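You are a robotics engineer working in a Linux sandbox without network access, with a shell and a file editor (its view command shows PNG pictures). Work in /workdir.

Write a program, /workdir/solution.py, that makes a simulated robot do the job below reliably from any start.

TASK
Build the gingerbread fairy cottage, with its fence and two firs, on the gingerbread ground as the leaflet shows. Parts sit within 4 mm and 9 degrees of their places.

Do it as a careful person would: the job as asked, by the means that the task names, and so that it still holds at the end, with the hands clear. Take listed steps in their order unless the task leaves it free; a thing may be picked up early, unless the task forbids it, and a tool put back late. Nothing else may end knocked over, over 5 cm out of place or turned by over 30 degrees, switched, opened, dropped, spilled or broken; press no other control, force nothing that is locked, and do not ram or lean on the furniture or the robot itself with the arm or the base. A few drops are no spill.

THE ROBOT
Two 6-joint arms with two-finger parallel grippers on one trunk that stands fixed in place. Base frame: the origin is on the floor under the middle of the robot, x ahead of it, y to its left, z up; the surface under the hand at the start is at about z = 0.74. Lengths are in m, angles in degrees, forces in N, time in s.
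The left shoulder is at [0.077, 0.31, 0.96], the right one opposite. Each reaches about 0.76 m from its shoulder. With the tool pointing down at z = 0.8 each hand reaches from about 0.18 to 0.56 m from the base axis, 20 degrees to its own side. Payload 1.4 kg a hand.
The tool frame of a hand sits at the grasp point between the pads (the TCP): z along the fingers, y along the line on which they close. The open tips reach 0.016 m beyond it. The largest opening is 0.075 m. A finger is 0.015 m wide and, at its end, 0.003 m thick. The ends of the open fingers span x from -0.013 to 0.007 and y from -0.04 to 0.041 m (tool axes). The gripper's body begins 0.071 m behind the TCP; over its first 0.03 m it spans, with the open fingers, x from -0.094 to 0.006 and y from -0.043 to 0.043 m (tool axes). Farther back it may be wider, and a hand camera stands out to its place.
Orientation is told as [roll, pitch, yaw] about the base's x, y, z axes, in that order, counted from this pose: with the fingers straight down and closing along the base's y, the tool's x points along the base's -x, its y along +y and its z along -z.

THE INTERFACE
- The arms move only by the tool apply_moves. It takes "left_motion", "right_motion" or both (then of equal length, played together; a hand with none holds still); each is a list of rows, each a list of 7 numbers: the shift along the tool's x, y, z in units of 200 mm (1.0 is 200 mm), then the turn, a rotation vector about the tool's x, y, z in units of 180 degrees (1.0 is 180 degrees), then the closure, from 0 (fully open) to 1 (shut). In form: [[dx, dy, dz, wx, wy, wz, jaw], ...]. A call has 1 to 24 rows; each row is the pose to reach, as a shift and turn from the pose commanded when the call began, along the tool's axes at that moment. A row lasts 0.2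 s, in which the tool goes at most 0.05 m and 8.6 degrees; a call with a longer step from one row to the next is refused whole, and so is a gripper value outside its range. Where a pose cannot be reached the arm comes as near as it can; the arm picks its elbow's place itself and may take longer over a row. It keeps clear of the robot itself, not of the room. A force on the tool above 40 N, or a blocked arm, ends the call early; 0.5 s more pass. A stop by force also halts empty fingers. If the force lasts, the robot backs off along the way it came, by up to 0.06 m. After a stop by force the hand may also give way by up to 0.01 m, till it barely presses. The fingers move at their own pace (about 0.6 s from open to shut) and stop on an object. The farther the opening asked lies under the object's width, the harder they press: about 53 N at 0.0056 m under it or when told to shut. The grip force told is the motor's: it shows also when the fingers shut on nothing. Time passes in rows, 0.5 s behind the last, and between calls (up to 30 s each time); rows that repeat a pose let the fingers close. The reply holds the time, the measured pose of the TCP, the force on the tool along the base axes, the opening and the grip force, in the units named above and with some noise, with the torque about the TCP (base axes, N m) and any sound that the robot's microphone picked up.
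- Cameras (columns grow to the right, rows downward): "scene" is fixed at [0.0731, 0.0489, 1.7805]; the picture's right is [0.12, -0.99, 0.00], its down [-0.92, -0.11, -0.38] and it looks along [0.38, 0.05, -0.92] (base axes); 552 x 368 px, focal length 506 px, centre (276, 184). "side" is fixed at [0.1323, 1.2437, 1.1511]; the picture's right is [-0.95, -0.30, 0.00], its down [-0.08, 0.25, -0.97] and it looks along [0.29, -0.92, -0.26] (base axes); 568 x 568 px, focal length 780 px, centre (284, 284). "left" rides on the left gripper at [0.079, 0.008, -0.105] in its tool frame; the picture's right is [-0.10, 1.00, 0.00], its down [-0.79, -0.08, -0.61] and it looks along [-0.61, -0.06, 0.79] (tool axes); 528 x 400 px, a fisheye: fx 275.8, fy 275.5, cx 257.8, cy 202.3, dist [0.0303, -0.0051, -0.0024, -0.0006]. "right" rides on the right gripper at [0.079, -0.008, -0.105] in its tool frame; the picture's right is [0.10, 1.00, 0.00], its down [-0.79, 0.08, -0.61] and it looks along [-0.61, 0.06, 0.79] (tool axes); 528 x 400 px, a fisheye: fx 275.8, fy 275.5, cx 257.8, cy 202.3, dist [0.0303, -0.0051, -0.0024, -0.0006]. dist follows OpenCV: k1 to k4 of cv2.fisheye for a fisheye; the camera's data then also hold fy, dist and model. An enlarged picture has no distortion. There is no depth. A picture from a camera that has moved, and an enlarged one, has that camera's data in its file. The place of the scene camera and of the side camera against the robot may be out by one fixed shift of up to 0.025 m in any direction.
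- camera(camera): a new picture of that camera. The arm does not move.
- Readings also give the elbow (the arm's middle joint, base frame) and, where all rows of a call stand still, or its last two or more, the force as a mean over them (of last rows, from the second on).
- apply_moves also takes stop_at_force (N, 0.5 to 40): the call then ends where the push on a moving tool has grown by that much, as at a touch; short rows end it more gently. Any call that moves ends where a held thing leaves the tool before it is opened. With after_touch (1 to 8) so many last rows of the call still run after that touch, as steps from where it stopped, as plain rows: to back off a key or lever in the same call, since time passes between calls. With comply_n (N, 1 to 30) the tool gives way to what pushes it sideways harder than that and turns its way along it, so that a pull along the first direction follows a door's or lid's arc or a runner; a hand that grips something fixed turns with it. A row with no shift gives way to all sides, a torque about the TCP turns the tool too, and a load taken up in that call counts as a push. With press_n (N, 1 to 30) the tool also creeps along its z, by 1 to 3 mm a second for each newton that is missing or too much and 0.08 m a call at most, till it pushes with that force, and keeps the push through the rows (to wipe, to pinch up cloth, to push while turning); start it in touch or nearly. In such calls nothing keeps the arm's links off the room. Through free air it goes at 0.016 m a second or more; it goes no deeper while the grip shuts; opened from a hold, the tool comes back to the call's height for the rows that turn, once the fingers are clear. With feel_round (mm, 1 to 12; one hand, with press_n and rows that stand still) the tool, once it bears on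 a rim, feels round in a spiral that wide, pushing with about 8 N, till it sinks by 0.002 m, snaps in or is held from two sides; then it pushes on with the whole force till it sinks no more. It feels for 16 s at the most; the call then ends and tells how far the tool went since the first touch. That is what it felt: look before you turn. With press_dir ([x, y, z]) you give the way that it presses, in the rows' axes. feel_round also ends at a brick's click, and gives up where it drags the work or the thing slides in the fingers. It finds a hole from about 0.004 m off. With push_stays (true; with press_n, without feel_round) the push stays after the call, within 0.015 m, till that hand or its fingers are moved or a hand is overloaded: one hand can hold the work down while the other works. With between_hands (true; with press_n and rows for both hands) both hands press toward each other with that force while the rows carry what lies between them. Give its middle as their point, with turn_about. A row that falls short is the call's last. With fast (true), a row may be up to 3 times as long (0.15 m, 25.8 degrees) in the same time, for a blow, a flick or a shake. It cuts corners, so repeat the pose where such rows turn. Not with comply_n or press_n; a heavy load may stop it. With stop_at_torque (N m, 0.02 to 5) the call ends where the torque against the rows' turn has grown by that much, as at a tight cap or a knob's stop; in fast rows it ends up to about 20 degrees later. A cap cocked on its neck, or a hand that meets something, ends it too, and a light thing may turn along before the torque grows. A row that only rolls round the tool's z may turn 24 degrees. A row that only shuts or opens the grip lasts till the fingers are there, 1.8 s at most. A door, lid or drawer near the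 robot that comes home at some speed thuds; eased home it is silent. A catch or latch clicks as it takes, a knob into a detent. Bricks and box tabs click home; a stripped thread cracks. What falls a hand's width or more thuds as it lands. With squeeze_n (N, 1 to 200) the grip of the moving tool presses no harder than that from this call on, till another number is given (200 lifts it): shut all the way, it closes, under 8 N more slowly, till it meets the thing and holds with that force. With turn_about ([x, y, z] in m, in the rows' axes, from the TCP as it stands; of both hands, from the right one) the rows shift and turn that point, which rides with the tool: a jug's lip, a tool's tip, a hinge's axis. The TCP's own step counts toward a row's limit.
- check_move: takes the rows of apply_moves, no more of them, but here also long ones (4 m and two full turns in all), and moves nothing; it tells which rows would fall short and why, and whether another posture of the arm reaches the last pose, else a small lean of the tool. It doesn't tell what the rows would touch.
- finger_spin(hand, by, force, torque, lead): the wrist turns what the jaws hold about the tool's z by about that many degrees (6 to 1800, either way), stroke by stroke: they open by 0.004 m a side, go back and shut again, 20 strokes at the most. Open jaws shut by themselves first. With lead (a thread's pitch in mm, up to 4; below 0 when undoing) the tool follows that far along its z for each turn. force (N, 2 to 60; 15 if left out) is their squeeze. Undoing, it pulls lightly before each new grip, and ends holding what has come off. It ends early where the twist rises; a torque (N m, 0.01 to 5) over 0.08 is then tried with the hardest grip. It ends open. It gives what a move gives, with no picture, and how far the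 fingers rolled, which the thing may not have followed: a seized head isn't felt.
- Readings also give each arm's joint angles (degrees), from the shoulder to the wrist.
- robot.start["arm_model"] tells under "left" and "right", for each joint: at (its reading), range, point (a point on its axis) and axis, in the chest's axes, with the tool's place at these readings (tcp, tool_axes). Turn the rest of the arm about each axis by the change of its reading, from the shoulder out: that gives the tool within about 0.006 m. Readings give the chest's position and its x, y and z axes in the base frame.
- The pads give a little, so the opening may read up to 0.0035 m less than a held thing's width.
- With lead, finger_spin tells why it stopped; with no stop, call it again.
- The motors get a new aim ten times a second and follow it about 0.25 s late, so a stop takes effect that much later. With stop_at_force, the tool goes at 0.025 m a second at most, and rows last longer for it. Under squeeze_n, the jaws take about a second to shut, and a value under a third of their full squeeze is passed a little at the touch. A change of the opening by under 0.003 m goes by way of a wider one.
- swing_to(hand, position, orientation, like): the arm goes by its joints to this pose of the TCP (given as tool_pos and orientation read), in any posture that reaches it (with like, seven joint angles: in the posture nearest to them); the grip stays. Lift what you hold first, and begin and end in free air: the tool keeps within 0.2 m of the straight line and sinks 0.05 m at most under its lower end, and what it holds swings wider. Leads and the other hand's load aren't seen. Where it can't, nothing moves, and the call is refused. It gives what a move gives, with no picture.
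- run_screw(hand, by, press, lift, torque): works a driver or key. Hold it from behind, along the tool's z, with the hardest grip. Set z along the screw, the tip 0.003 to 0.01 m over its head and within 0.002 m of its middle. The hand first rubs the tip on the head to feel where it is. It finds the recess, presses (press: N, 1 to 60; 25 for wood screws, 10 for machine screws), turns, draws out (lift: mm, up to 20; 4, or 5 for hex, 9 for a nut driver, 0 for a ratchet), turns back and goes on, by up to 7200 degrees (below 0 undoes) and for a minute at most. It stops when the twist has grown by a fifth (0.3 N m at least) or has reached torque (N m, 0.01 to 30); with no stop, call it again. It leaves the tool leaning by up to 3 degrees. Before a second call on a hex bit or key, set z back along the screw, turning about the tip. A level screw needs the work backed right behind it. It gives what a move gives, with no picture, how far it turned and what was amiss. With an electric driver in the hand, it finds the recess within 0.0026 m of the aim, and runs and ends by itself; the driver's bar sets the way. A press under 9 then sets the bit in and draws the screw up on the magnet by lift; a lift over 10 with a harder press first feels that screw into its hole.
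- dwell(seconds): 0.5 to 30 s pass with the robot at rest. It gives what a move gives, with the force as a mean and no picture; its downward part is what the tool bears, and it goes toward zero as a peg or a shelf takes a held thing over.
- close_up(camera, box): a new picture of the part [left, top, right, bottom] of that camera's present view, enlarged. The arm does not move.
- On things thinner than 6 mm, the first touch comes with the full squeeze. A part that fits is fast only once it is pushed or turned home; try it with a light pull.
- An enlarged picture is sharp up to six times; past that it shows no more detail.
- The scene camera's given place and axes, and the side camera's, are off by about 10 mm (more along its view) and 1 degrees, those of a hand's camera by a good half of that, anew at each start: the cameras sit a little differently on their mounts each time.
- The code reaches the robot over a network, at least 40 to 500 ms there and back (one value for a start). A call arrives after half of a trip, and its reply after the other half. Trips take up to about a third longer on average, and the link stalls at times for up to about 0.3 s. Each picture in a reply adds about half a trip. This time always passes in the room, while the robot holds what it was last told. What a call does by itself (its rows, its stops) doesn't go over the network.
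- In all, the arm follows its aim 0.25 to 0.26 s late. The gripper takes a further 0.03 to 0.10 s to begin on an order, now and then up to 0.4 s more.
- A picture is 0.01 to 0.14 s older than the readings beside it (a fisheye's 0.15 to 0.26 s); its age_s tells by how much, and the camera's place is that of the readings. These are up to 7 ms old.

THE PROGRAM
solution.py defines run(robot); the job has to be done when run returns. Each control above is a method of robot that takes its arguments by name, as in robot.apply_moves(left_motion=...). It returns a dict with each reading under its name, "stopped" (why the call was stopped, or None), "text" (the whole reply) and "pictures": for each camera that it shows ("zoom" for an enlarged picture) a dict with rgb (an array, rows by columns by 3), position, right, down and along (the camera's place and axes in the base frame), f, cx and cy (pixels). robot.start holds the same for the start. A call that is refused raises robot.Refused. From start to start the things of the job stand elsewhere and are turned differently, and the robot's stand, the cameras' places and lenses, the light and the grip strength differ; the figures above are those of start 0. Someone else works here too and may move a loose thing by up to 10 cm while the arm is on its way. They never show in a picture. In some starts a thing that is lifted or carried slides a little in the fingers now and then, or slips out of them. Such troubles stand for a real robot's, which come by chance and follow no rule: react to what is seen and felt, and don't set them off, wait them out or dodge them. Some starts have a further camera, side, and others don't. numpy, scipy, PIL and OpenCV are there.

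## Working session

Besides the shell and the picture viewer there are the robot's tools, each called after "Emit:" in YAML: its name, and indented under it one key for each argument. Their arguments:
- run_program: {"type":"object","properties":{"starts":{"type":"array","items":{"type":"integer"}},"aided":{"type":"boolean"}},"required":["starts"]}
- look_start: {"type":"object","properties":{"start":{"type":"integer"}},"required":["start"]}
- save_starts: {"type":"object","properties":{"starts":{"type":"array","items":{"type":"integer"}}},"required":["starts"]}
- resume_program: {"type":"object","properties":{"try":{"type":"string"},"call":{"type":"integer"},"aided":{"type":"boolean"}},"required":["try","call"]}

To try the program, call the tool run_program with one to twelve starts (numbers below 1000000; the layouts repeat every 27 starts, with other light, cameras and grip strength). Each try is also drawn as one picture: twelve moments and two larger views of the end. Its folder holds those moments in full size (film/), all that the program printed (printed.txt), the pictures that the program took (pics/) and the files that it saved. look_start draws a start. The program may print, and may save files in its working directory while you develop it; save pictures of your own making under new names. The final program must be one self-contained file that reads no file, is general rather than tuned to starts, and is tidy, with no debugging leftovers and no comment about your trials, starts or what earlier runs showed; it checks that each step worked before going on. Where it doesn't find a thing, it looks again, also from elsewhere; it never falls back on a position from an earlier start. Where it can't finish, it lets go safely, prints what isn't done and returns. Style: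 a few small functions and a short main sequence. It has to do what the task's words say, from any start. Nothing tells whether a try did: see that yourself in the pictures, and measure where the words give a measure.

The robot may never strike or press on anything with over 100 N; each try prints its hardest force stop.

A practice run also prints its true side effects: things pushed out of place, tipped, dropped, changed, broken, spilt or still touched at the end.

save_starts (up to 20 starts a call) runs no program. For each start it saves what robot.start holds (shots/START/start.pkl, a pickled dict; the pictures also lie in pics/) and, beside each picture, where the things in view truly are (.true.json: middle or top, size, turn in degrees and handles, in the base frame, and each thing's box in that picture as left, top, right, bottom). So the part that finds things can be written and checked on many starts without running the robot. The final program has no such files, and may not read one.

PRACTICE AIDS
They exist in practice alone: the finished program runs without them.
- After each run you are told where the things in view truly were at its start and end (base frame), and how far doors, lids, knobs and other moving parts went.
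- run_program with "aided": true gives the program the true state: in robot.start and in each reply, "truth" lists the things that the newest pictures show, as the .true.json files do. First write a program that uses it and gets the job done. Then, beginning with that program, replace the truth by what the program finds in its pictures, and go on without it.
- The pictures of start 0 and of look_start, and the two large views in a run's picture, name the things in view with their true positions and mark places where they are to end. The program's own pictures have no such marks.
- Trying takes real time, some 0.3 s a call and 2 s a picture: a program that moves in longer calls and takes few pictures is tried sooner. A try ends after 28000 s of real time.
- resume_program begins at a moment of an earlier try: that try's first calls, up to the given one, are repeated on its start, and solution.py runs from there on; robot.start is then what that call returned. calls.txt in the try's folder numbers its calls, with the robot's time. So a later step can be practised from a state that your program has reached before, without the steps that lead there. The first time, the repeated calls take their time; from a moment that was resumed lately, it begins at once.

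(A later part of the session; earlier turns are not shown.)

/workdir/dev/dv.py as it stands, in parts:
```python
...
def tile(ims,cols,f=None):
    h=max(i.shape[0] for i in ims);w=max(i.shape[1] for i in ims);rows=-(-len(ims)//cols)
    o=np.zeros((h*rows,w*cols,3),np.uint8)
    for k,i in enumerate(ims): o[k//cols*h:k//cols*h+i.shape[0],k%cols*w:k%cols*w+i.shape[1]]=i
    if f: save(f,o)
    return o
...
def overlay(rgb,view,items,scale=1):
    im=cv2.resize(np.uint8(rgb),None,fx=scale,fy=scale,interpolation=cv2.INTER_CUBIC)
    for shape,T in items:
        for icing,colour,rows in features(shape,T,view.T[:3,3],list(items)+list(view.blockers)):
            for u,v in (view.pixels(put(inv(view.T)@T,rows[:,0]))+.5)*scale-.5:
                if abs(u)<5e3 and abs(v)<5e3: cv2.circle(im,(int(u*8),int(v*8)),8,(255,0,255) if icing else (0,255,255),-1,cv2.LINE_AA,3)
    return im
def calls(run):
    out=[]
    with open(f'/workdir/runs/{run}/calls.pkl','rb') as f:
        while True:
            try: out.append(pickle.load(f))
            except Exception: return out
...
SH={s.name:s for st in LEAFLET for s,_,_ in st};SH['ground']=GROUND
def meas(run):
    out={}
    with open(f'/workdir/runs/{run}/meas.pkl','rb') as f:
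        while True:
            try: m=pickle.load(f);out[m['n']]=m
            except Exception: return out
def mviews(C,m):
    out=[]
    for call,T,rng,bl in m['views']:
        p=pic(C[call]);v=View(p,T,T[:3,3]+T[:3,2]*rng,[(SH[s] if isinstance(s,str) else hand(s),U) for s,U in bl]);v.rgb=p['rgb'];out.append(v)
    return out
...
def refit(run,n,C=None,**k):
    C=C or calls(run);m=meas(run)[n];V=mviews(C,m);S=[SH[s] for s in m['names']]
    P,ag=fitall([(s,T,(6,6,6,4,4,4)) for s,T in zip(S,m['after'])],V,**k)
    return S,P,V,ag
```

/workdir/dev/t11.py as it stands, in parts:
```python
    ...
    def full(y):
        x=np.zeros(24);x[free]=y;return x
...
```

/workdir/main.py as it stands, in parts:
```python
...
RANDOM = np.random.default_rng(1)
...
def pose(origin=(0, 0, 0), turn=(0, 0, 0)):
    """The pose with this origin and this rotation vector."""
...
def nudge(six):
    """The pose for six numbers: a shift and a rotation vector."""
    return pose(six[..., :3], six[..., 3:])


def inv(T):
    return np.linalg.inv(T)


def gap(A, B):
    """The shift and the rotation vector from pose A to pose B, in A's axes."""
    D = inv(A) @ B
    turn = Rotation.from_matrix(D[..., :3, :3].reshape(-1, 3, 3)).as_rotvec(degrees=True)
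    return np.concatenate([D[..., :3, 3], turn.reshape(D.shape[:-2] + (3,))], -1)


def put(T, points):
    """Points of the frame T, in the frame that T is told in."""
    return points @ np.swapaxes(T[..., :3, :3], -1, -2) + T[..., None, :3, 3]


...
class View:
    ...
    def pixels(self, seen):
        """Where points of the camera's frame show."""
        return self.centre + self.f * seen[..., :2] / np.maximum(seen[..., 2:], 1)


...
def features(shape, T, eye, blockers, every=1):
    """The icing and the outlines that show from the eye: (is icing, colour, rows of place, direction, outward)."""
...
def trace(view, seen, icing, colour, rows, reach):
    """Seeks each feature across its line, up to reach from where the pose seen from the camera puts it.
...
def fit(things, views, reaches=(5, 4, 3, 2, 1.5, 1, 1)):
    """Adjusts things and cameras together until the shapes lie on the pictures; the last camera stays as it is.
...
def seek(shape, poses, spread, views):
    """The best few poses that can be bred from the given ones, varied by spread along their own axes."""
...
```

```bash
cd /workdir; cat src/80_work.py; cat build.sh; cat dev/rec.py dev/log.py dev/exp3.py dev/dv.py
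```

```text
# ---------------------------------------------------------------- handling the parts

def let_go(arm, grip):
    """Opens the fingers and draws them back."""
    arm.load = None
    arm.jaws(grip.opening)
    arm.slide(arm.tool(arm.aim) @ shift(z=-grip.back - 3), pace=0.25, rest=1)


def grasp(room, hold, part, views):
    """Brings the hand to the part, looks at it once more and grips it."""
    arm, grip, expected = hold.arm, hold.grip, part.T
    arm.opening = grip.opening
    room.travel(arm, arm.solve(part.T @ grip.away), rest=1)
    if not measure(room, [part], views + [snap(room, arm, part.centre, part.shape.radius + 15)]):
        raise Trouble(f"the {part.shape.name} is no longer where it was")
    goal, trim = part.T @ grip.T, np.zeros(6)
    if norm(gap(expected @ grip.T, goal) * (1, 1, 1, 1.5, 1.5, 1.5)) > 18:
        raise Trouble(f"the {part.shape.name} has moved")
    try:
        arm.slide(part.T @ grip.away)
        arm.slide(goal @ shift(z=-12), pace=0.25)
        for _ in range(3):
            passed, miss = arm.stroke(goal @ shift(z=-10), goal, 1.5, trim)
            if passed > -1.5 and norm(gap(goal, arm.T)[:2]) < 2:
                break
            trim += 0.8 * miss
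        if passed < -3.5:
            raise Trouble(f"something is in the way of the fingers at the {part.shape.name}")
        held = grip.T @ nudge(gap(goal, arm.T) * (1, 0, 1, 0, 1, 0))
        arm.jaws(0, squeeze_n=15 if part.shape is ROLL else 35)
        if not grip.width * 0.9 - 4 < arm.width < grip.width + 3:
            raise Trouble(f"the fingers missed the {part.shape.name}")
    except Trouble:
        let_go(arm, grip)
        raise
    return held


def pick(room, hold, part, views):
    arm = hold.arm
    room.park(room.other(arm))
    arm.grasp = grasp(room, hold, part, views)
    arm.load, part.place = part, None
    arm.slide(shift(z=35) @ arm.tool(arm.aim), pace=0.25)


def meeting(room, giver, hold):
    """A posture of the giver in which the other arm can take the part over with its hold."""
    part, taker = giver.load, hold.arm
    turns = Rotation.random(30000, RANDOM.integers(1000)).as_rotvec(degrees=True)
    poses = pose(RANDOM.uniform((260, -120, 880), (500, 160, 1020), (30000, 3)), turns) @ pose(-part.shape.middle)
    q = np.array([[arm.solve(poses @ grip.T), arm.solve(poses @ grip.away)] for arm, grip in ((giver, giver.grip), (taker, hold.grip))])
    cost = strain(q).max(1).sum(0) + rows_between(giver.q, q[0, 0]) / 20 + rows_between(taker.q, q[1, 0]) / 40
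    obstacles = room.things(but=[part])
    for k in np.argsort(cost)[:40]:
        between = norm(giver.balls(q[0, 0, k])[:, None] - taker.balls(q[1, 0, k])).min()
        space = min(room.clearance(giver, q[0, :, k], obstacles).min(), room.clearance(taker, q[1, :, k], obstacles).min())
        if cost[k] < 100 and between > 120 and space > 25:
            return q[0, 0, k]
    raise Trouble("the hands find no place to meet")


def hand_over(room, giver, hold):
    part, taker = giver.load, hold.arm
    room.park(taker)
    room.travel(giver, meeting(room, giver, hold), rest=1)
    views = [snap(room, giver, part.centre, part.shape.radius + 15)]
    vantage(room, taker, [part], part.centre, part.shape.radius + 20, [views[0].T[:3, 3]])
    views.append(snap(room, taker, part.centre, part.shape.radius + 20))
    if not measure(room, [part], views):
        raise Trouble(f"the {part.shape.name} cannot be made out in the hand")
    taker.grasp = grasp(room, hold, part, views)
    taker.load = part
    let_go(giver, giver.grip)


def watch(room, arm, part, target):
    """Measures a part and the ground with both cameras."""
    views = [snap(room, each, target, part.shape.radius + 45) for each in (room.other(arm), arm)]
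    return measure(room, [part, room.ground], views)


def start_in(arm, part, place, entry, trim):
    """Dabs the part lightly at the mouth of its place, a tab with one corner first, until it goes in. Tells if it did."""
    foot = part.shape.prisms[0].loops[0]
    corner = shift(foot[foot[:, 1] == 0, 0].max(initial=0))
    mouth = shift(z=entry) @ place @ (corner @ spin(Z, -2) @ inv(corner) if place[2, 3] < LAWN - 6 else np.eye(4))
    arm.slide(shift(z=10) @ mouth @ arm.grasp)
    for _ in range(4):
        passed, miss = arm.stroke(shift(z=9) @ mouth @ arm.grasp, mouth @ arm.grasp, 5, trim)
        trim += 0.6 * miss
        if passed > 2:
            return True
    return False


def push_home(arm, part, place, entry, trim):
    """Lowers the part in stages, with a little circling that grows where it sticks. Tells if it got down."""
    height, sway = entry - 5, 1.5
    while sway < 8:
        heights = np.linspace(height, max(height - 14, -4), 9)[1:]
        turn = np.arange(8) * np.pi / 2.5
        circling = np.c_[np.cos(turn), np.sin(turn)] * sway * np.linspace(1.5, 0, 8)[:, None].clip(0, 1)
        arm.play(arm.solve(pose(np.c_[circling, heights]) @ place @ arm.grasp) + trim)
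        over = (part.T - place)[2, 3]
        if heights[-1] == -4 and over < 1.5:
            return True
        height, sway = (height, sway + 2) if over > heights[-1] + 5.4 else (heights[-1], sway)
    return False


def insert(room, arm, part, place, entry):
    """Puts the held part into a place, which is told in the ground's frame, while the other hand watches."""
    def hover():
        return shift(z=entry + HOVER) @ room.ground.T @ place @ arm.grasp

    observer, trim = room.other(arm), np.zeros(6)
    room.park(observer)
    room.travel(arm, arm.solve(hover()))
    target = put(room.ground.T @ place, part.shape.middle[None])[0] + (0, 0, entry / 2)
    arm.bound = room.ground.T @ place @ [arm.grasp, arm.grip.away]
    vantage(room, observer, [part, room.ground], target, part.shape.radius + 45, [(arm.T @ arm.mount)[:3, 3]])
    arm.bound = arm.bound[:0]
    for _ in range(4):
        if not watch(room, arm, part, target):
            raise Trouble(f"the {part.shape.name} cannot be made out over its place")
        try:
            if all(step(arm, part, room.ground.T @ place, entry, trim) for step in (start_in, push_home)):
                let_go(arm, arm.grip)
                return watch(room, arm, part, target)
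        finally:
            if arm.load:
                arm.slide(hover(), pace=0.25, rest=2)
    raise Trouble(f"the {part.shape.name} does not go in")


def twins(shape, place):
    """A place, and the same with the part turned about."""
    return [place, place @ spin(Z if shape is ROOF else Y, 180)]


def seated(room, part, place):
    """Whether a part sits well within the limits of its place."""
    middle = pose(part.shape.middle)
    off = np.array([gap(room.ground.T @ twin @ middle, part.T @ middle) for twin in twins(part.shape, place)])
    off[:, 5] *= part.shape is not ROLL
    return np.any((norm(off[:, :3]) < 3.2) & (norm(off[:, 3:]) < 6))


def build(room, part, place, entry):
    """Brings a part into its place from wherever it is, and tries again where a step does not work."""
    for attempt in range(8):
        try:
            views = [] if room.holder(part) else locate(room, part)
            if not room.holder(part) and seated(room, part, place):
                break
            hold = plan(room, part, room.ground.T @ twins(part.shape, place), entry, whim=min(attempt, 3))
            if hold is None:
                raise Trouble(f"no hand can bring the {part.shape.name} to its place")
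            if not room.holder(part):
                pick(room, hold, part, views)
            while isinstance(hold.then, Hold):
                hand_over(room, hold.arm, hold.then)
                hold = hold.then
            twin = min(twins(part.shape, place), key=lambda twin: norm(gap(room.ground.T @ twin, hold.then)))
            if insert(room, hold.arm, part, twin, entry) and seated(room, part, place):
                break
        except Trouble as trouble:
            print(f"{trouble}; trying again")
    else:
        raise Trouble(f"the {part.shape.name} could not be put in")
    part.place = place


def assemble(room):
    """Follows the leaflet. Of like parts the nearest goes first, to the farthest of their places."""
    for step in LEAFLET:
        if step[0][0] is step[-1][0]:
            step = sorted(step, key=lambda item: -(room.ground.T @ item[1])[0, 3])
        for shape, place, entry in step:
            loose = [part for part in room.parts if part.shape is shape and part.place is None]
            build(room, min(loose, key=lambda part: part.centre[0]), place, entry)


def run(robot):
    room = Room(robot)
    try:
        for arm in room.arms:
            arm.anchor()
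            room.park(arm)
        learn_arms(room)
        survey(room)
        assemble(room)
    except Trouble as trouble:
        print(f"Not finished: {trouble}")
    for arm in room.arms:
        room.park(arm)
#!/bin/bash
# build.sh [dev appendix...] : main.py = src/*.py ; solution.py = main.py (+ appendix)
cd /workdir; cat src/*.py > main.py
if [ "$1" = none ]; then exit; fi
cat main.py $@ > solution.py

# ======== development only
import pickle, time, os, traceback
LOG = []
class Spy:
    def __init__(s, robot):
        s.robot = robot; s.start = robot.start; s.Refused = robot.Refused; s.truth = {}; s.n = 0; s.t = 0; s.wait = 0; s.last = robot.start
        s.f = open('calls.pkl', 'wb'); s.note(robot.start, 'start', {})
    def note(s, r, name, kw):
        d = {k: v for k, v in r.items() if k != 'pictures'}
        d['pictures'] = {k: {**p, 'rgb': cv2.imencode('.png', np.uint8(p['rgb']))[1]} for k, p in r.get('pictures', {}).items()}
        pickle.dump((name, kw, d), s.f); s.f.flush(); s.t = r.get('t', s.t)
        if 'truth' in r: s.truth = r['truth']
        if 'left_width' in r: s.last = r
    def __getattr__(s, name):
        def call(**kw):
            r = getattr(s.robot, name)(**kw); s.n += 1; s.note(r, name, kw); return r
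        return call
def truth_pose(t):
    n = t['name']; c = np.array(t['centre']) * 1e3; yaw = t.get('yaw', 0)
    if 'ground' in n: return GROUND, pose((c[0], c[1], LAWN)) @ spin(Z, yaw)
    if 'roof' in n and 'board' not in n: return ROOF, pose(c - (0, 0, 9)) @ spin(Z, yaw)
    if 'roll' in n: return ROLL, pose(c) @ spin(Z, yaw) @ spin(X, 90)
    for key, shape in (('doorway', DOORWAY_GABLE), ('window', WINDOW_GABLE), ('wall', WALL), ('cottage door', DOOR), ('fence', FENCE), ('forked', FORK), ('pointed', POINT)):
        if key in n: return shape, pose(c) @ spin(Z, yaw) @ spin(X, 90 - t['tilt']) @ pose(-shape.middle)
    return None, None
import sys
np.set_printoptions(precision=1, suppress=True, linewidth=200)
_log = open('log.txt', 'w'); _ms = open('meas.pkl', 'wb'); SPY = None; ROOM = None
def L(*a): print(f'{SPY.n:4d} {SPY.t:6.0f} cpu{time.process_time():4.0f}', *a, file=_log, flush=True)
def wrap(owner, name, after):
    old = owner[name] if isinstance(owner, dict) else getattr(owner, name)
    def new(*a, **k):
        try: r = old(*a, **k)
        except Trouble as e: L(name, 'TROUBLE', e); raise
        after(r, *a, **k); return r
    owner.__setitem__(name, new) if isinstance(owner, dict) else setattr(owner, name, new)
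G_ = globals()
def state(room):
    return dict(arms=[{k: getattr(a, k) for k in ('offset', 'base', 'mount', 'told_mount', 'aim', 'q', 'opening', 'width', 'grasp', 'lens')} for a in room.arms],
                loads=[room.parts.index(a.load) if a.load else None for a in room.arms], ground=room.ground.T, parts=[(p.T, p.place) for p in room.parts], floor=room.floor, leaflet=room.leaflet)
def restore(room, s):
    for a, d, k in zip(room.arms, s['arms'], s['loads']): a.__dict__.update(d); a.load = None if k is None else room.parts[k]
    room.ground.T, room.floor, room.leaflet = s['ground'], s['floor'], s['leaflet']
    for p, (T, place) in zip(room.parts, s['parts']): p.T, p.place = T, place
def keep(room, tag): L('STATE', tag); pickle.dump(state(room), open(f'state{SPY.n}.pkl', 'wb'))
def _snap(v, room, arm, *a): v.call = SPY.n; v.truth = SPY.truth
wrap(G_, 'snap', _snap)
_LASTFIT = [None]
wrap(G_, 'fit', lambda r, *a, **k: _LASTFIT.__setitem__(0, r))
_measure = measure
def measure(room, parts, views, **k):
    before = [p.T for p in parts]; ok = _measure(room, parts, views, **k); ag = _LASTFIT[0][1]
    L('measure', ok, [v.call for v in views], *[f'{p.shape.name} {np.array2string(a, precision=2)} moved {gap(b @ pose(p.shape.middle), p.T @ pose(p.shape.middle))}' for p, b, a in zip(parts, before, ag)])
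    pickle.dump(dict(n=SPY.n, ok=ok, names=[p.shape.name for p in parts], before=before, after=[p.T for p in parts], views=[(v.call, v.T, v.range, [(getattr(s, 'name', None) or s.opening, T) for s, T in v.blockers]) for v in views]), _ms); _ms.flush()
    return ok
wrap(G_, 'best_pose', lambda r, shape, poses, views: r[1] > 0.8 and r[2] > .25 and L(' pose', shape.name, [v.call for v in views], put(r[0], shape.middle[None])[0], f'{r[1]:.2f} {r[2]:.2f}'))
wrap(G_, 'identify', lambda r, room, wanted, lead, views: L('identify', lead.shape.name, r, 'left', sum(p.T is None for p in wanted)))
def _plan(h, room, part, *a, **k):
    t = ''
    while isinstance(h, Hold): g = h.grip; t += f' {h.arm.name} w{g.width:.0f} tips {put(g.T, np.array([[0, 0, 16]]))[0]} z {np.array2string(g.T[:3, 2], precision=2)} cost {h.cost:.1f};'; h = h.then
    L('plan', part.shape.name, t)
wrap(G_, 'plan', _plan)
wrap(Arm, 'stroke', lambda r, arm, start, end, beyond, trim: L(f'  stroke passed {r[0]:.1f}', 'load' if arm.load else 'tool', gap(end @ inv(arm.grasp), arm.load.T) if arm.load else gap(end, arm.T), 'F', SPY.last[arm.name + '_contact_force']))
wrap(Arm, 'jaws', lambda r, arm, opening, **k: L(f'  jaws {opening:.0f} -> {arm.width:.1f}', SPY.last[arm.name + '_finger_force']))
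wrap(G_, 'push_home', lambda r, arm, part, place, *a: L('  push_home', r, gap(place, part.T), 'F', SPY.last[arm.name + '_contact_force']))
def _seated(r, room, part, place):
    m = pose(part.shape.middle); off = min((gap(room.ground.T @ t @ m, part.T @ m) for t in twins(part.shape, place)), key=norm)
    if norm(off[:3]) < 60: L('seated', part.shape.name, r, off)
wrap(G_, 'seated', _seated)
for _n in ('hand_over', 'pick', 'insert', 'locate', 'meeting', 'vantage'): wrap(G_, _n, lambda *a, **k: None)
wrap(G_, 'build', lambda r, room, part, *a: keep(room, 'built ' + part.shape.name))
wrap(G_, 'survey', lambda r, room: keep(room, 'surveyed'))
wrap(G_, 'learn_arms', lambda r, room: (keep(room, 'learnt'), L([(a.offset, gap(a.told_mount, a.mount)) for a in room.arms])))
_init = Room.__init__
def _roominit(self, robot):
    global ROOM
    _init(self, robot); ROOM = self
Room.__init__ = _roominit
_run = run
def run(robot):
    global SPY
    SPY = Spy(robot)
    try: _run(SPY)
    except Exception: traceback.print_exc(file=sys.stdout)
    L('end'); print(f'end t={SPY.t:.0f} calls={SPY.n} cpu={time.process_time():.0f} built={sum(p.place is not None for p in ROOM.parts)}')
_learn = learn_arms
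def learn_arms(room):
    _learn(room)
    left, right = room.arms; out = []
    left.opening = 22
    room.travel(left, left.solve(pose((380, 60, 960)) @ spin(Z, -20) @ spin(X, -35) @ DOWN))
    target = put(left.T, np.array([[-20, 0, -35]]))[0]
    for way in (Y, X, -X, -Y, Z):
        q, eyes = free_stands(room, right, target, 200, 330, 500)
        k = (unit(eyes - target) @ (left.T[:3, :3] @ way)).argmax()
        room.travel(right, q[k], rest=1); v = snap(room, right, target, 115); out.append((v.call, v.T, left.T, left.width))
    pickle.dump(out, open('hand.pkl', 'wb'))
    room.park(right); left.opening = 75; room.park(left)
LEAFLET[2:] = []
import sys,json,pickle,time
sys.path.insert(0,'/workdir')
import main as M
from main import *
from PIL import Image
np.set_printoptions(precision=2,suppress=True,linewidth=170)
def load(path):
    d=json.load(open(path.replace('.png','.json')))
    d={k:(np.array(v) if isinstance(v,list) else v) for k,v in d.items()}
    d['rgb']=np.array(Image.open(path).convert('RGB'));return d
def camT(p):
    R=np.c_[p['right'],p['down'],p['along']];u,_,v=np.linalg.svd(R)
    T=np.eye(4);T[:3,:3]=u@v;T[:3,3]=np.array(p['position'])*1e3;return T
def save(f,im): Image.fromarray(np.uint8(im)).save(f)
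def tile(ims,cols,f=None):
    h=max(i.shape[0] for i in ims);w=max(i.shape[1] for i in ims);rows=-(-len(ims)//cols)
    o=np.zeros((h*rows,w*cols,3),np.uint8)
    for k,i in enumerate(ims): o[k//cols*h:k//cols*h+i.shape[0],k%cols*w:k%cols*w+i.shape[1]]=i
    if f: save(f,o)
    return o
def rectify(rgb,view,T,xr,yr,z,s=6,lines=(),gridstep=10,gain=1.4):
    xs=np.arange(xr[0],xr[1],1/s)+.5/s;ys=np.arange(yr[1],yr[0],-1/s)-.5/s
    A,B=np.meshgrid(xs,ys)
    uv=view.pixels(put(inv(view.T)@T,np.stack([A,B,0*A+z],-1))).astype(np.float32)
    im=np.uint8(np.clip(cv2.remap(rgb,uv[...,0],uv[...,1],cv2.INTER_CUBIC)*gain,0,255))
    o=im.copy()
    if gridstep:
      for x in range(int(np.ceil(xr[0]/gridstep))*gridstep,int(xr[1]),gridstep):
        u=int((x-xr[0])*s);cv2.line(o,(u,0),(u,im.shape[0]),(0,255,255),1)
      for y in range(int(np.ceil(yr[0]/gridstep))*gridstep,int(yr[1]),gridstep):
        v=int((yr[1]-y)*s);cv2.line(o,(0,v),(im.shape[1],v),(0,255,255),1)
      im=cv2.addWeighted(im,.7,o,.3,0)
      for x in range(int(np.ceil(xr[0]/10))*10,int(xr[1]),10): cv2.putText(im,str(x),(int((x-xr[0])*s)+1,10),0,.4,(0,0,255))
      for y in range(int(np.ceil(yr[0]/10))*10,int(yr[1]),10): cv2.putText(im,str(y),(0,int((yr[1]-y)*s)-2),0,.4,(0,0,255))
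    for p in lines:
        cv2.circle(im,(int(((p[0]-xr[0])*s-.5)*8),int(((yr[1]-p[1])*s-.5)*8)),10,(0,80,255),-1,cv2.LINE_AA,3)
    return im
def overlay(rgb,view,items,scale=1):
    im=cv2.resize(np.uint8(rgb),None,fx=scale,fy=scale,interpolation=cv2.INTER_CUBIC)
    for shape,T in items:
        for icing,colour,rows in features(shape,T,view.T[:3,3],list(items)+list(view.blockers)):
            for u,v in (view.pixels(put(inv(view.T)@T,rows[:,0]))+.5)*scale-.5:
                if abs(u)<5e3 and abs(v)<5e3: cv2.circle(im,(int(u*8),int(v*8)),8,(255,0,255) if icing else (0,255,255),-1,cv2.LINE_AA,3)
    return im
def calls(run):
    out=[]
    with open(f'/workdir/runs/{run}/calls.pkl','rb') as f:
        while True:
            try: out.append(pickle.load(f))
            except Exception: return out
def pic(c):
    p=dict(list(c[2]['pictures'].values())[0]);p['rgb']=cv2.imdecode(p['rgb'],1);return p
exec(open('/workdir/dev/rec.py').read().split('def truth_pose')[1].join(['def truth_pose','']))
def truths(n):
    things={}
    for cam in('scene','side'):
        for t in json.load(open(f'/workdir/shots/{n}/pics/000_{cam}.true.json'))['things']: things[tuple(t['centre'])]=t
    return [(s,T) for s,T in map(truth_pose,things.values()) if s]
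def room9(n):
    "calibrated room and views of run 009"
    C=calls(f'009_start{n}');LOG,parts=pickle.load(open(f'/workdir/runs/009_start{n}/log.pkl','rb'));cal,G=pickle.load(open(f'/workdir/runs/009_start{n}/cal.pkl','rb'))
    class R: start=pickle.load(open(f'/workdir/shots/{n}/start.pkl','rb'))
    room=Room(R);room.ground.T=G
    calibrate(room,{a:cal[a.name][3] for a in room.arms})
    out=[]
    for e in LOG:
        a=room.arms[e['arm']=='right'];p=pic(C[e['call']]);T=a.tool(e['reading'])
        out.append((e['tag'],p,T@a.mount,[(Hand(e['width']),T)],a))
    return room,out,parts
def toldT(d,h):
    T=pose(np.array(d[h+'_tool_pos'])*1e3);T[:3,:3]=Rotation.from_euler('xyz',d[h+'_orientation'],degrees=True).as_matrix();return T@DOWN
def moves(run):
    "(call no, side, aims incl. the one before, reading, reply)"
    aim={};out=[]
    for i,(name,kw,d) in enumerate(calls(run)):
        if name=='swing_to': aim[kw['hand']]=pose(np.array(kw['position'])*1e3)@np.block([[Rotation.from_euler('xyz',kw['orientation'],degrees=True).as_matrix(),np.zeros((3,1))],[np.zeros((1,3)),np.ones((1,1))]])@DOWN
        if name=='apply_moves':
            for h,side in(('left',1),('right',-1)):
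                if h+'_motion' in kw and h in aim:
                    rows=np.array(kw[h+'_motion'])[:,:6];T=aim[h]@nudge(np.r_[np.zeros((1,6)),rows]*(200,200,200,180,180,180));aim[h]=T[-1]
                    out.append((i,side,joints(side,T),joints(side,toldT(d,h)),d))
    return out
SH={s.name:s for st in LEAFLET for s,_,_ in st};SH['ground']=GROUND
def meas(run):
    out={}
    with open(f'/workdir/runs/{run}/meas.pkl','rb') as f:
        while True:
            try: m=pickle.load(f);out[m['n']]=m
            except Exception: return out
def mviews(C,m):
    out=[]
    for call,T,rng,bl in m['views']:
        p=pic(C[call]);v=View(p,T,T[:3,3]+T[:3,2]*rng,[(SH[s] if isinstance(s,str) else hand(s),U) for s,U in bl]);v.rgb=p['rgb'];out.append(v)
    return out
def show(run,ns,f='/workdir/v/a.png',size=None,lines=True,cols=4):
    C=calls(run);MS=meas(run);ims=[]
    for n in ns:
        m=MS[n]
        for v in mviews(C,m):
            im=overlay(v.rgb,v,[(SH[s],T) for s,T in zip(m['names'],m['after'])]) if lines else v.rgb
            ims.append(cv2.resize(im,(size,size),interpolation=cv2.INTER_AREA) if size else im)
    return tile(ims,cols,f) if f else ims
import inspect
def fitall(things,views,**k):
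    src=inspect.getsource(M.fit).replace('return poses[:count], agree / shown','return poses, agree / shown');g=dict(vars(M));exec(src,g);return g['fit'](things,views,**k)
def refit(run,n,C=None,**k):
    C=C or calls(run);m=meas(run)[n];V=mviews(C,m);S=[SH[s] for s in m['names']]
    P,ag=fitall([(s,T,(6,6,6,4,4,4)) for s,T in zip(S,m['after'])],V,**k)
    return S,P,V,ag
```

```bash
cd /workdir; cut -c1-250 runs/011_start0/log.txt | sed -n 1,45p
```

```text
  32    106 cpu  36 STATE learnt
  32    106 cpu  36 [(array([ 1.2,  1. ,  0.2, -1.8,  3.7, -1. ]), array([ 2.7, -4.6, -7.5, -0.4,  0.2,  0.2])), (array([-0.3,  0.7, -0.2,  4.1, -1. , -0.2]), array([ 2. ,  0.5,  5.4, -0.2,  0.4,  0.2]))]
  47    140 cpu  38  pose doorway gable [47] [565.3 379.9 809.5] 1.78 0.59
  49    145 cpu  39  pose doorway gable [47, 49] [564.7 378.3 809.7] 1.67 0.65
  49    145 cpu  39  pose window gable [47, 49] [611.8 360.5 809.8] 1.63 0.63
  49    145 cpu  40 identify doorway gable True left 3
  49    145 cpu  41  pose window gable [47] [613.2 361.7 808.8] 1.11 0.77
  51    151 cpu  42  pose window gable [47, 51] [611.7 362.9 809.1] 1.29 0.70
  51    151 cpu  42 identify window gable True left 2
  51    151 cpu  43  pose wall [47] [512.7 399.7 776.7] 1.75 0.58
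  53    156 cpu  44  pose wall [47, 53] [513.5 398.4 774.2] 1.83 0.64
  53    156 cpu  44 identify wall True left 1
  53    156 cpu  45  pose wall [47] [466.  417.3 776. ] 1.72 0.61
  55    160 cpu  46  pose wall [47, 55] [466.1 416.6 774. ] 1.71 0.60
  55    160 cpu  46 identify wall True left 0
  55    160 cpu  46 STATE surveyed
  57    164 cpu  46 measure True [57] doorway gable [0.69] moved [ 2.1  0.8 -1.7 -0.3  0.2  0.1]
  57    164 cpu  47 plan doorway gable  left w7 tips [-12.   87.6   0. ] z [ 0.5  -0.87  0.  ] cost 0.8;
  59    171 cpu  47 measure True [57, 59] doorway gable [0.7 0.4] moved [-0.  -0.7 -0.7  0.1 -0.3  0. ]
  62    178 cpu  47   stroke passed 1.1 tool [ 0.9 -0.3  1.1  0.  -0.1  0.1] F [-1.7, 0.0, 0.4]
  63    180 cpu  47   jaws 0 -> 4.5 28.0
  68    192 cpu  49 measure True [67, 68] doorway gable [0.49 0.56] moved [-1.4  4.7  1.8  0.1 -3.7  0.5] ground [0.77 0.81] moved [-1.5 -0.3  0.1  0.1 -0.3 -0.1]
  70    198 cpu  50   stroke passed -0.5 load [ 0.   0.5 -1.2  0.1  0.1  0.1] F [-2.1, 1.2, 5.2]
  71    202 cpu  50   stroke passed -0.5 load [-0.3  0.5  0.5  0.1 -0.2  0.1] F [-1.8, 0.2, 4.1]
  72    205 cpu  50   stroke passed -0.7 load [-0.   0.7 -0.4  0.2 -0.1  0.2] F [-1.7, 0.4, 3.3]
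  73    209 cpu  50   stroke passed 0.0 load [0.6 0.1 0.8 0.1 0.  0.2] F [-0.3, -0.1, 4.5]
  76    211 cpu  50 measure True [75, 76] doorway gable [0.56 0.61] moved [-0.3  0.2 -0.3 -0.3  0.3  0.1] ground [0.72 0.78] moved [-0.4 -0.3  0.2 -0.   0.  -0. ]
  78    217 cpu  50   stroke passed -0.6 load [-0.1  0.6  0.1 -0.1  0.1 -0.3] F [-1.8, 0.8, 4.7]
  79    220 cpu  50   stroke passed -0.6 load [-0.3  0.5 -0.3 -0.1  0.2 -0.1] F [-1.2, 1.0, 4.0]
  80    224 cpu  50   stroke passed -0.3 load [ 0.1  0.4 -0.5  0.  -0.1  0.1] F [-0.7, -0.2, 3.8]
  81    227 cpu  50   stroke passed -0.8 load [-0.5  0.7 -0.2  0.1 -0.1 -0.2] F [-0.8, -0.2, 4.0]
  84    229 cpu  51 measure True [83, 84] doorway gable [0.57 0.64] moved [ 0.1  0.  -0.2 -0.2  0.1  0.2] ground [0.73 0.77] moved [ 0.4  0.3  0.   0.  -0.   0. ]
  86    236 cpu  51   stroke passed -0.2 load [ 0.4  0.3  0.5  0.1 -0.1  0.2] F [-1.3, 0.8, 3.8]
  87    239 cpu  51   stroke passed -0.2 load [-0.6  0.2  0.2  0.1  0.1 -0.1] F [-1.2, 0.2, 4.5]
  88    242 cpu  51   stroke passed -0.3 load [ 0.4  0.4 -0.3 -0.   0.2  0. ] F [-0.7, 0.2, 3.7]
  89    245 cpu  51   stroke passed -0.3 load [ 0.4  0.3 -0.1 -0.1 -0.2  0. ] F [-1.0, 0.7, 3.7]
  92    247 cpu  51 measure True [91, 92] doorway gable [0.61 0.59] moved [-0.   0.  -0.5 -0.5  0.7  0.3] ground [0.73 0.75] moved [-0.3 -0.5 -0.4  0.   0.  -0. ]
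  94    254 cpu  51   stroke passed -0.6 load [-0.8  0.6 -0.2 -0.   0.2 -0. ] F [-1.7, -0.4, 3.9]
  95    257 cpu  51   stroke passed -0.6 load [ 0.2  0.6  0.4 -0.2  0.  -0. ] F [-1.1, 0.8, 5.0]
  96    261 cpu  51   stroke passed -0.6 load [ 0.4  0.6 -0.7  0.2  0.3  0.2] F [-1.3, 0.0, 3.6]
  97    264 cpu  51   stroke passed -0.7 load [-0.2  0.7  0.5 -0.1 -0.1 -0. ] F [-1.0, 1.1, 4.8]
  98    266 cpu  51 insert TROUBLE the doorway gable does not go in
  98    266 cpu  52 plan doorway gable  left w6 tips [-10.5  81.5  -0.1] z [ 0.48 -0.87 -0.04] cost 1.0;
 103    276 cpu  53 measure True [102, 103] doorway gable [0.56 0.65] moved [-0.2  0.1  0.3  0.  -0.4  0.1] ground [0.59 0.77] moved [ 0.1  0.2 -0.  -0.  -0.   0. ]
 105    283 cpu  53   stroke passed -0.6 load [ 0.1  0.6 -0.4  0.1  0.2  0.2] F [-1.4, 1.5, 3.9]
```

```bash
cd /workdir; cut -c1-230 runs/011_start8/log.txt | grep -E 'measure|seated'
```

```text
  58    156 cpu  42 measure True [58] doorway gable [0.73] moved [ 1.6  0.1 -1.3  0.2  0.4 -0. ]
  60    159 cpu  43 measure True [58, 60] doorway gable [0.71 0.82] moved [-1.5 -0.9 -0.9 -0.  -0.3 -0.1]
  70    182 cpu  45 measure True [69, 70] doorway gable [0.36 0.44] moved [-0.5  3.5 -1.1  1.1  0.2  0.4] ground [0.74 0.86] moved [-0.3 -0.9 -0.5  0.2 -0.   0. ]
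  77    194 cpu  46 measure True [76, 77] doorway gable [0.42 0.48] moved [ 0.8  0.1  0.7 -0.8  0.2  0.6] ground [0.71 0.84] moved [-1.6  0.4 -0.2 -0.   0.2  0.1]
  77    194 cpu  46 seated doorway gable True [ 1.4  1.2  0.4 -0.6 -0.1  0.2]
  79    198 cpu  46 measure True [79] window gable [0.53] moved [-3.1  1.1  0.   2.4  1.1 -1.6]
  83    211 cpu  48 measure True [79, 83] window gable [0.56 0.3 ] moved [ 0.6 -0.2 -0.  -0.3 -0.4 -0.3]
  93    235 cpu  50 measure True [92, 93] window gable [0.37 0.36] moved [ 1.6  2.7  0.2 -1.1 -0.8  1.3] ground [0.75 0.81] moved [ 1.2  0.4  0.6  0.1 -0.1  0.2]
 101    252 cpu  51 measure True [100, 101] window gable [0.38 0.47] moved [ 0.3 -0.4 -0.2  0.4 -0.1  0.3] ground [0.6 0.8] moved [ 1.3 -0.9  0.6 -0.1 -0.1 -0.2]
 108    264 cpu  51 measure True [107, 108] window gable [0.34 0.49] moved [ 0.7  1.1  0.  -0.6  0.6  0.1] ground [0.66 0.79] moved [-2.1  0.5 -0.1  0.1  0.1  0.2]
 108    264 cpu  51 seated window gable True [-2.2  1.3  0.2 -0.7  0.2 -0.3]
 110    269 cpu  52 measure True [110] wall [0.59] moved [-1.7  4.5  0.4 -2.2  0.4 -0.4]
 113    276 cpu  53 measure True [110, 113] wall [0.62 0.48] moved [ 0.5 -2.5  2.3  0.5 -0.4 -0.9]
 122    294 cpu  55 measure True [121, 122] wall [0.55 0.33] moved [ 2.5  0.6 -1.2 -0.1  0.4  1.3] ground [0.74 0.75] moved [ 1.5  0.4  0.1 -0.2 -0.2 -0.4]
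 134    318 cpu  55 measure True [133, 134] wall [0.51 0.39] moved [ 0.2 -1.7  2.5 -3.3 -0.9 -0.3] ground [0.57 0.73] moved [ 0.  -0.4 -0.6  0.2  0.1  0. ]
 134    318 cpu  55 seated wall True [ 1.9 -0.4  1.9 -3.2 -0.8 -0.4]
 136    322 cpu  56 measure True [136] wall [0.68] moved [-1.4  1.1  2.7 -0.1  0.2 -0.5]
 139    332 cpu  57 measure True [136, 139] wall [0.68 0.85] moved [ 0.6 -0.2 -1.5  0.   0.1 -0. ]
 148    351 cpu  59 measure True [147, 148] wall [0.7  0.33] moved [ 2.   2.3 -1.1 -0.1  0.5  0.3] ground [0.71 0.82] moved [ 0.2  0.3  0.6 -0.2  0.1  0.2]
 160    374 cpu  59 measure True [159, 160] wall [0.5 0.4] moved [-0.2 -0.8  0.2 -0.2  0.8 -0.2] ground [0.68 0.73] moved [-0.3 -0.3  0.   0.1 -0.  -0. ]
 160    374 cpu  59 seated wall True [-0.8 -0.3  0.3 -0.3  0.7 -0.3]
```

```bash
cd /workdir/dev; cat > t24.py <<'E'
from dv import *
C=calls('011_start0');MS=meas('011_start0');m=MS[84];V=mviews(C,m)
ims=[]
for v in V:
    print(v.rgb.shape,v.f,v.range)
    ims.append(cv2.resize(np.uint8(np.clip(v.rgb*1.25,0,255)),(900,900),interpolation=cv2.INTER_CUBIC))
tile(ims,2,'/workdir/v/a.png')
E
python3 t24.py
```

```text
(528, 528, 3) 449.3 319.80539465570035
(528, 528, 3) 292.5 180.97326214786185
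```

View /workdir/v/a.png

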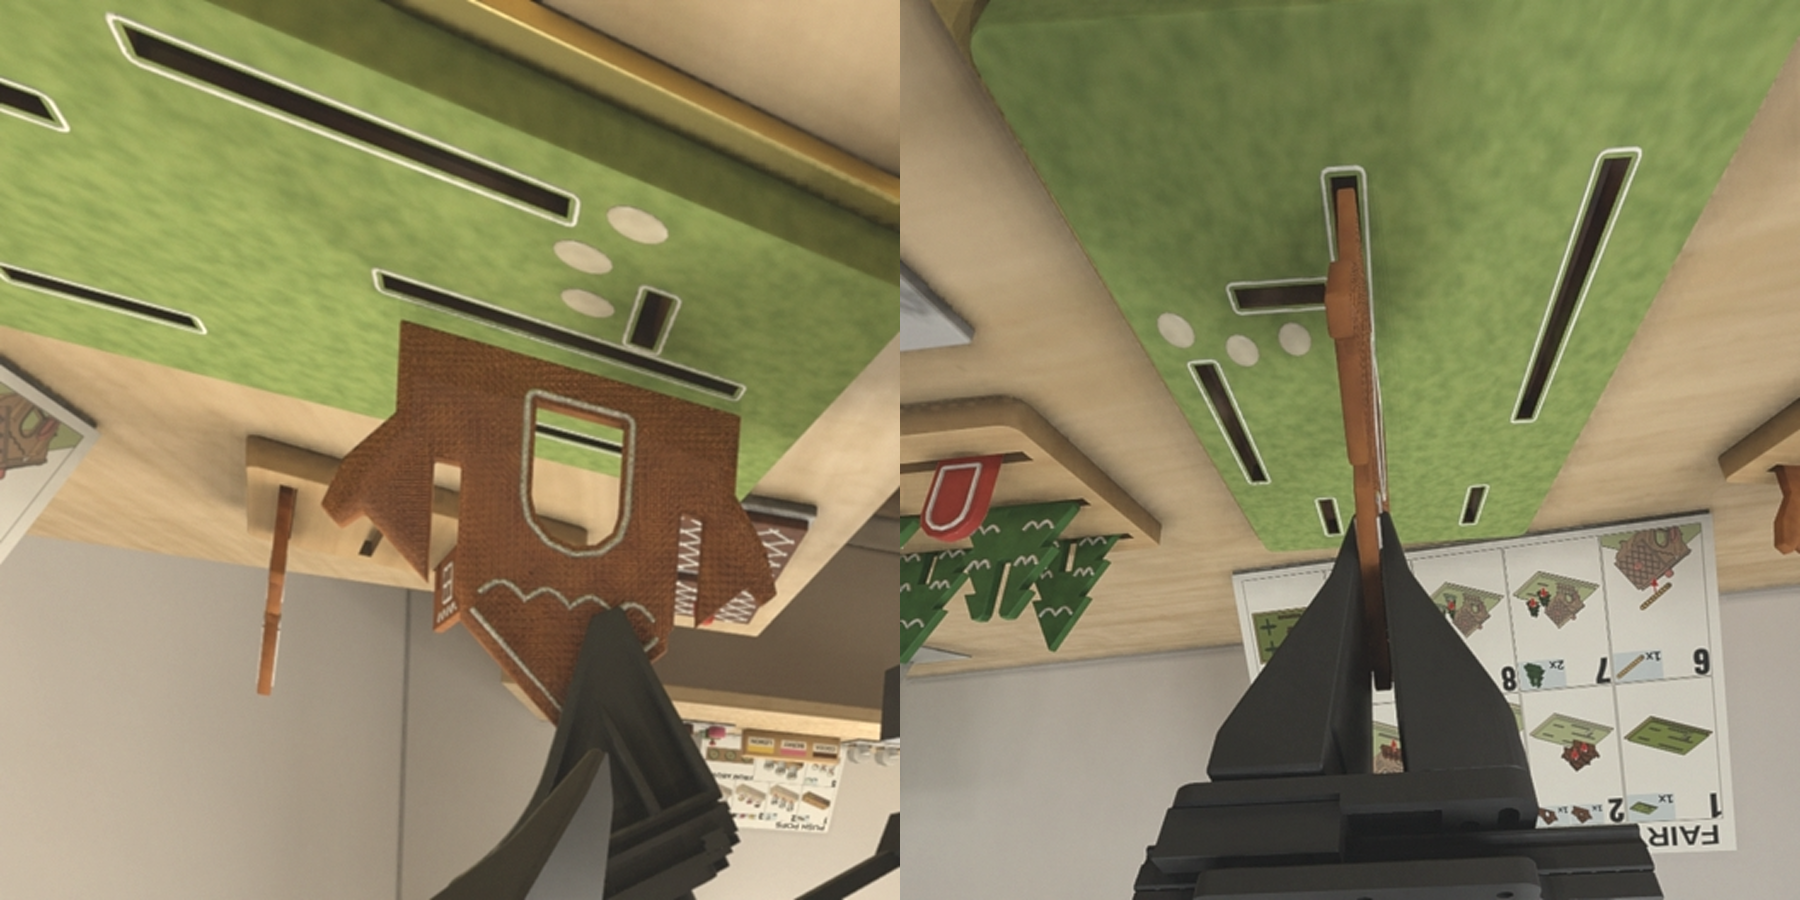

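```bash
cd /workdir/dev; cat > t24.py <<'E'
from dv import *
C=calls('011_start0');MS=meas('011_start0');m=MS[84];V=mviews(C,m)
S,P,V,ag=refit('011_start0',84,C)
for v,T in zip(V,P[2:]): v.T=T
v=V[1];g=np.uint8(np.clip(v.rgb*1.3,0,255))
a=cv2.resize(g,None,fx=4,fy=4,interpolation=cv2.INTER_CUBIC)[340:1340,900:1200]
b=overlay(g,v,list(zip(S,P[:2])),4)[340:1340,900:1200]
(T,G),ag1=fit([(s,T,(6,6,6,4,4,4)) for s,T in zip(S,P[:2])],V[:1])
print(ag,ag1,gap(inv(P[1])@P[0],inv(G)@T))
c=overlay(g,v,[(S[0],P[1]@inv(G)@T),(S[1],P[1])],4)[340:1340,900:1200]
v=V[0];g=np.uint8(np.clip(v.rgb*1.3,0,255))
d=overlay(g,v,list(zip(S,P[:2])),3)[400:1400,500:1400]
tile([np.hstack([a,b,c,d])],1,'/workdir/v/a.png')
E
python3 t24.py
```

```text
[[0.61 0.57]
 [0.73 0.78]] [[0.81]
 [0.74]] [-0.76 -0.77 -4.2   1.15  2.68 -0.33]
```

View /workdir/v/a.png

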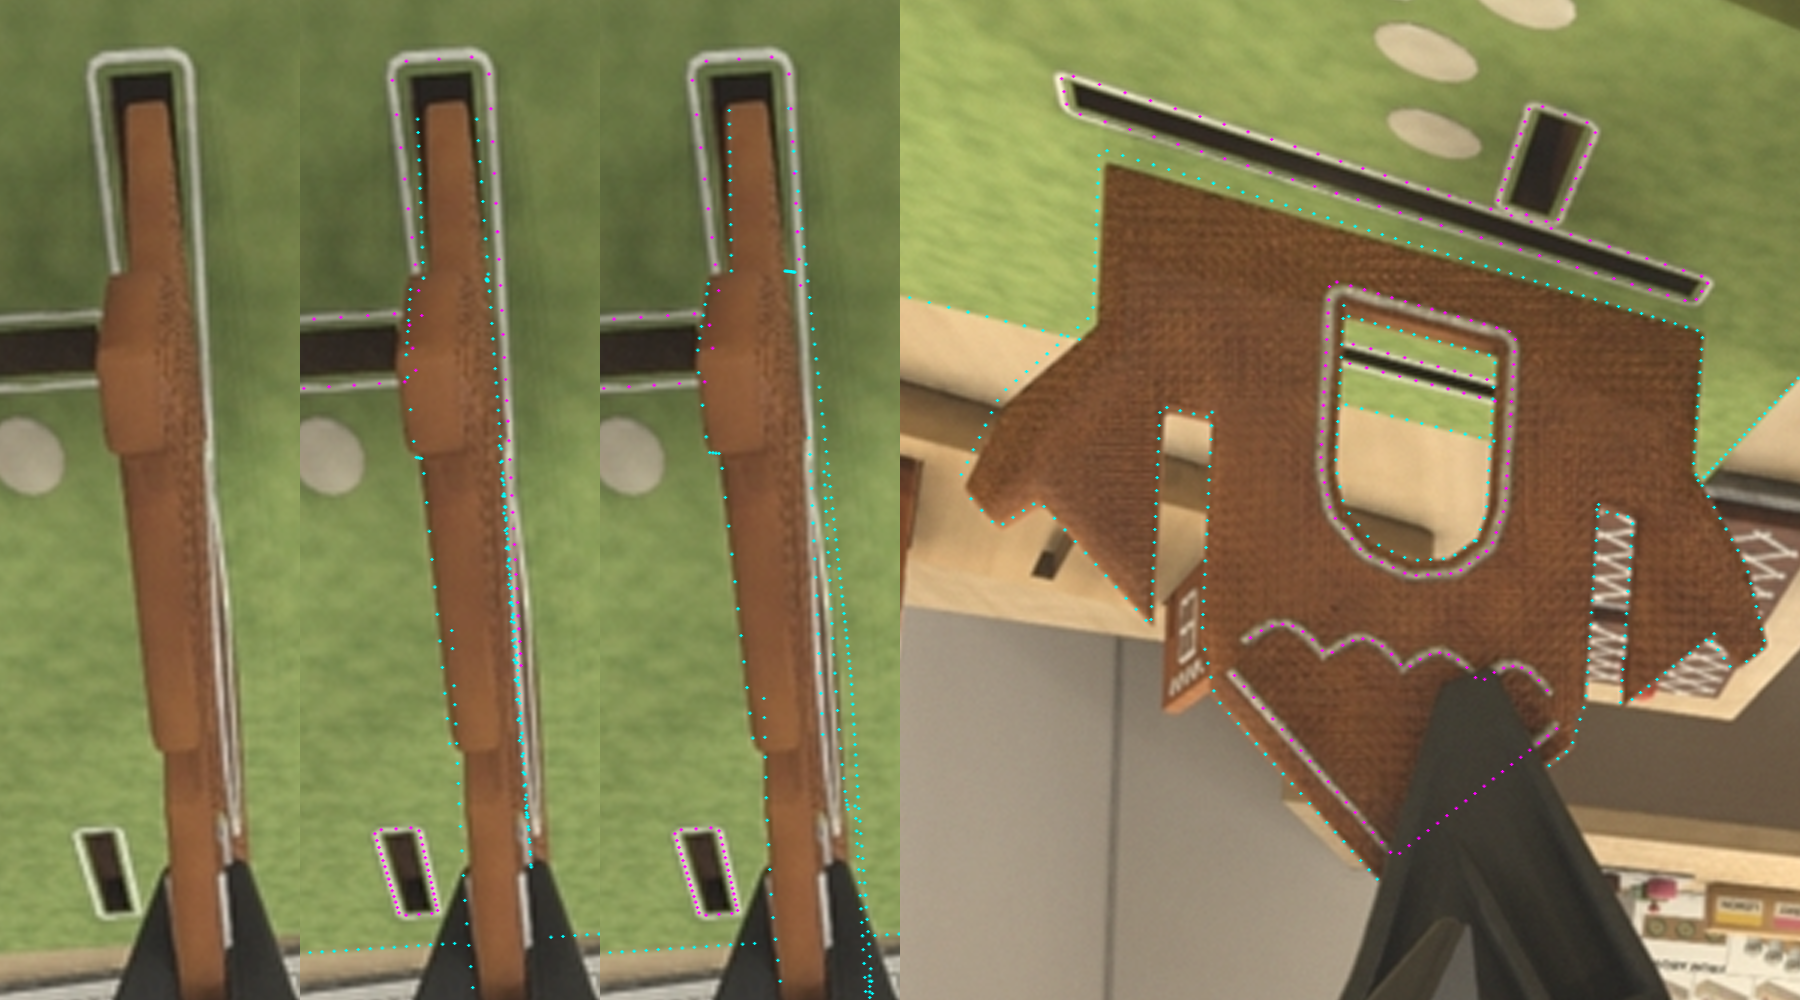

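```bash
cd /workdir/dev; cat >> dv.py <<'E'
def traced(v,items,k=0,reach=3,scale=3,gain=1.3,crop=True):
    "model points (cyan/magenta) and what trace finds (yellow) for item k"
    shape,T=items[k];g=np.uint8(np.clip(v.rgb*gain,0,255));im=cv2.resize(g,None,fx=scale,fy=scale,interpolation=cv2.INTER_CUBIC);seen=inv(v.T)@T;allp=[]
    dot=lambda p,c,r=8:cv2.circle(im,tuple(int(x*8) for x in (p+.5)*scale-.5),r,c,-1,cv2.LINE_AA,3)
    for g in M.features(shape,T,v.T[:3,3],list(items)+list(v.blockers)):
        px=v.pixels(put(seen,g[2][:,0]));allp.append(px)
        for p in px.clip(-999,2000): dot(p,(255,0,255) if g[0] else (0,255,255))
        for p in M.trace(v,seen,*g,reach)[0][:,5:7]: dot(p,(255,255,0),7)
    if crop and allp:
        p=np.concatenate(allp);lo=((p.min(0)-12)*scale).clip(0).astype(int);hi=((p.max(0)+12)*scale).astype(int);im=im[lo[1]:hi[1],lo[0]:hi[0]]
    return im
E
cat > t24.py <<'E'
from dv import *
run='011_start8';C=calls(run);MS=meas(run);ims=[]
for n in (70,101):
    m=MS[n];V=mviews(C,m);S=[SH[s] for s in m['names']];v=V[0]
    mid=pose(S[0].middle);about=m['after'][0]@mid@nudge(RANDOM.normal(size=(5000,6))*3)@inv(mid)
    T=seek(S[0],about,np.full(6,2.),[v])[0][0]
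    (T,G),ag=fit([(S[0],T,(6,6,6,4,4,4)),(S[1],m['after'][1],(6,6,6,4,4,4))],[v],reaches=(2,1.5,1,1));print(ag,v.f,v.range,put(inv(T),v.T[None,:3,3]))
    ims.append(traced(v,[(S[0],T),(S[1],G)],scale=4))
tile(ims,2,'/workdir/v/a.png')
E
python3 t24.py
```

```text
[[0.35]
 [0.74]] 587.7 351.27163198036794 [[256.22 214.48 173.71]]
[[0.4 ]
 [0.65]] 551.1 373.3359324919433 [[-298.54  115.73 -219.72]]
```

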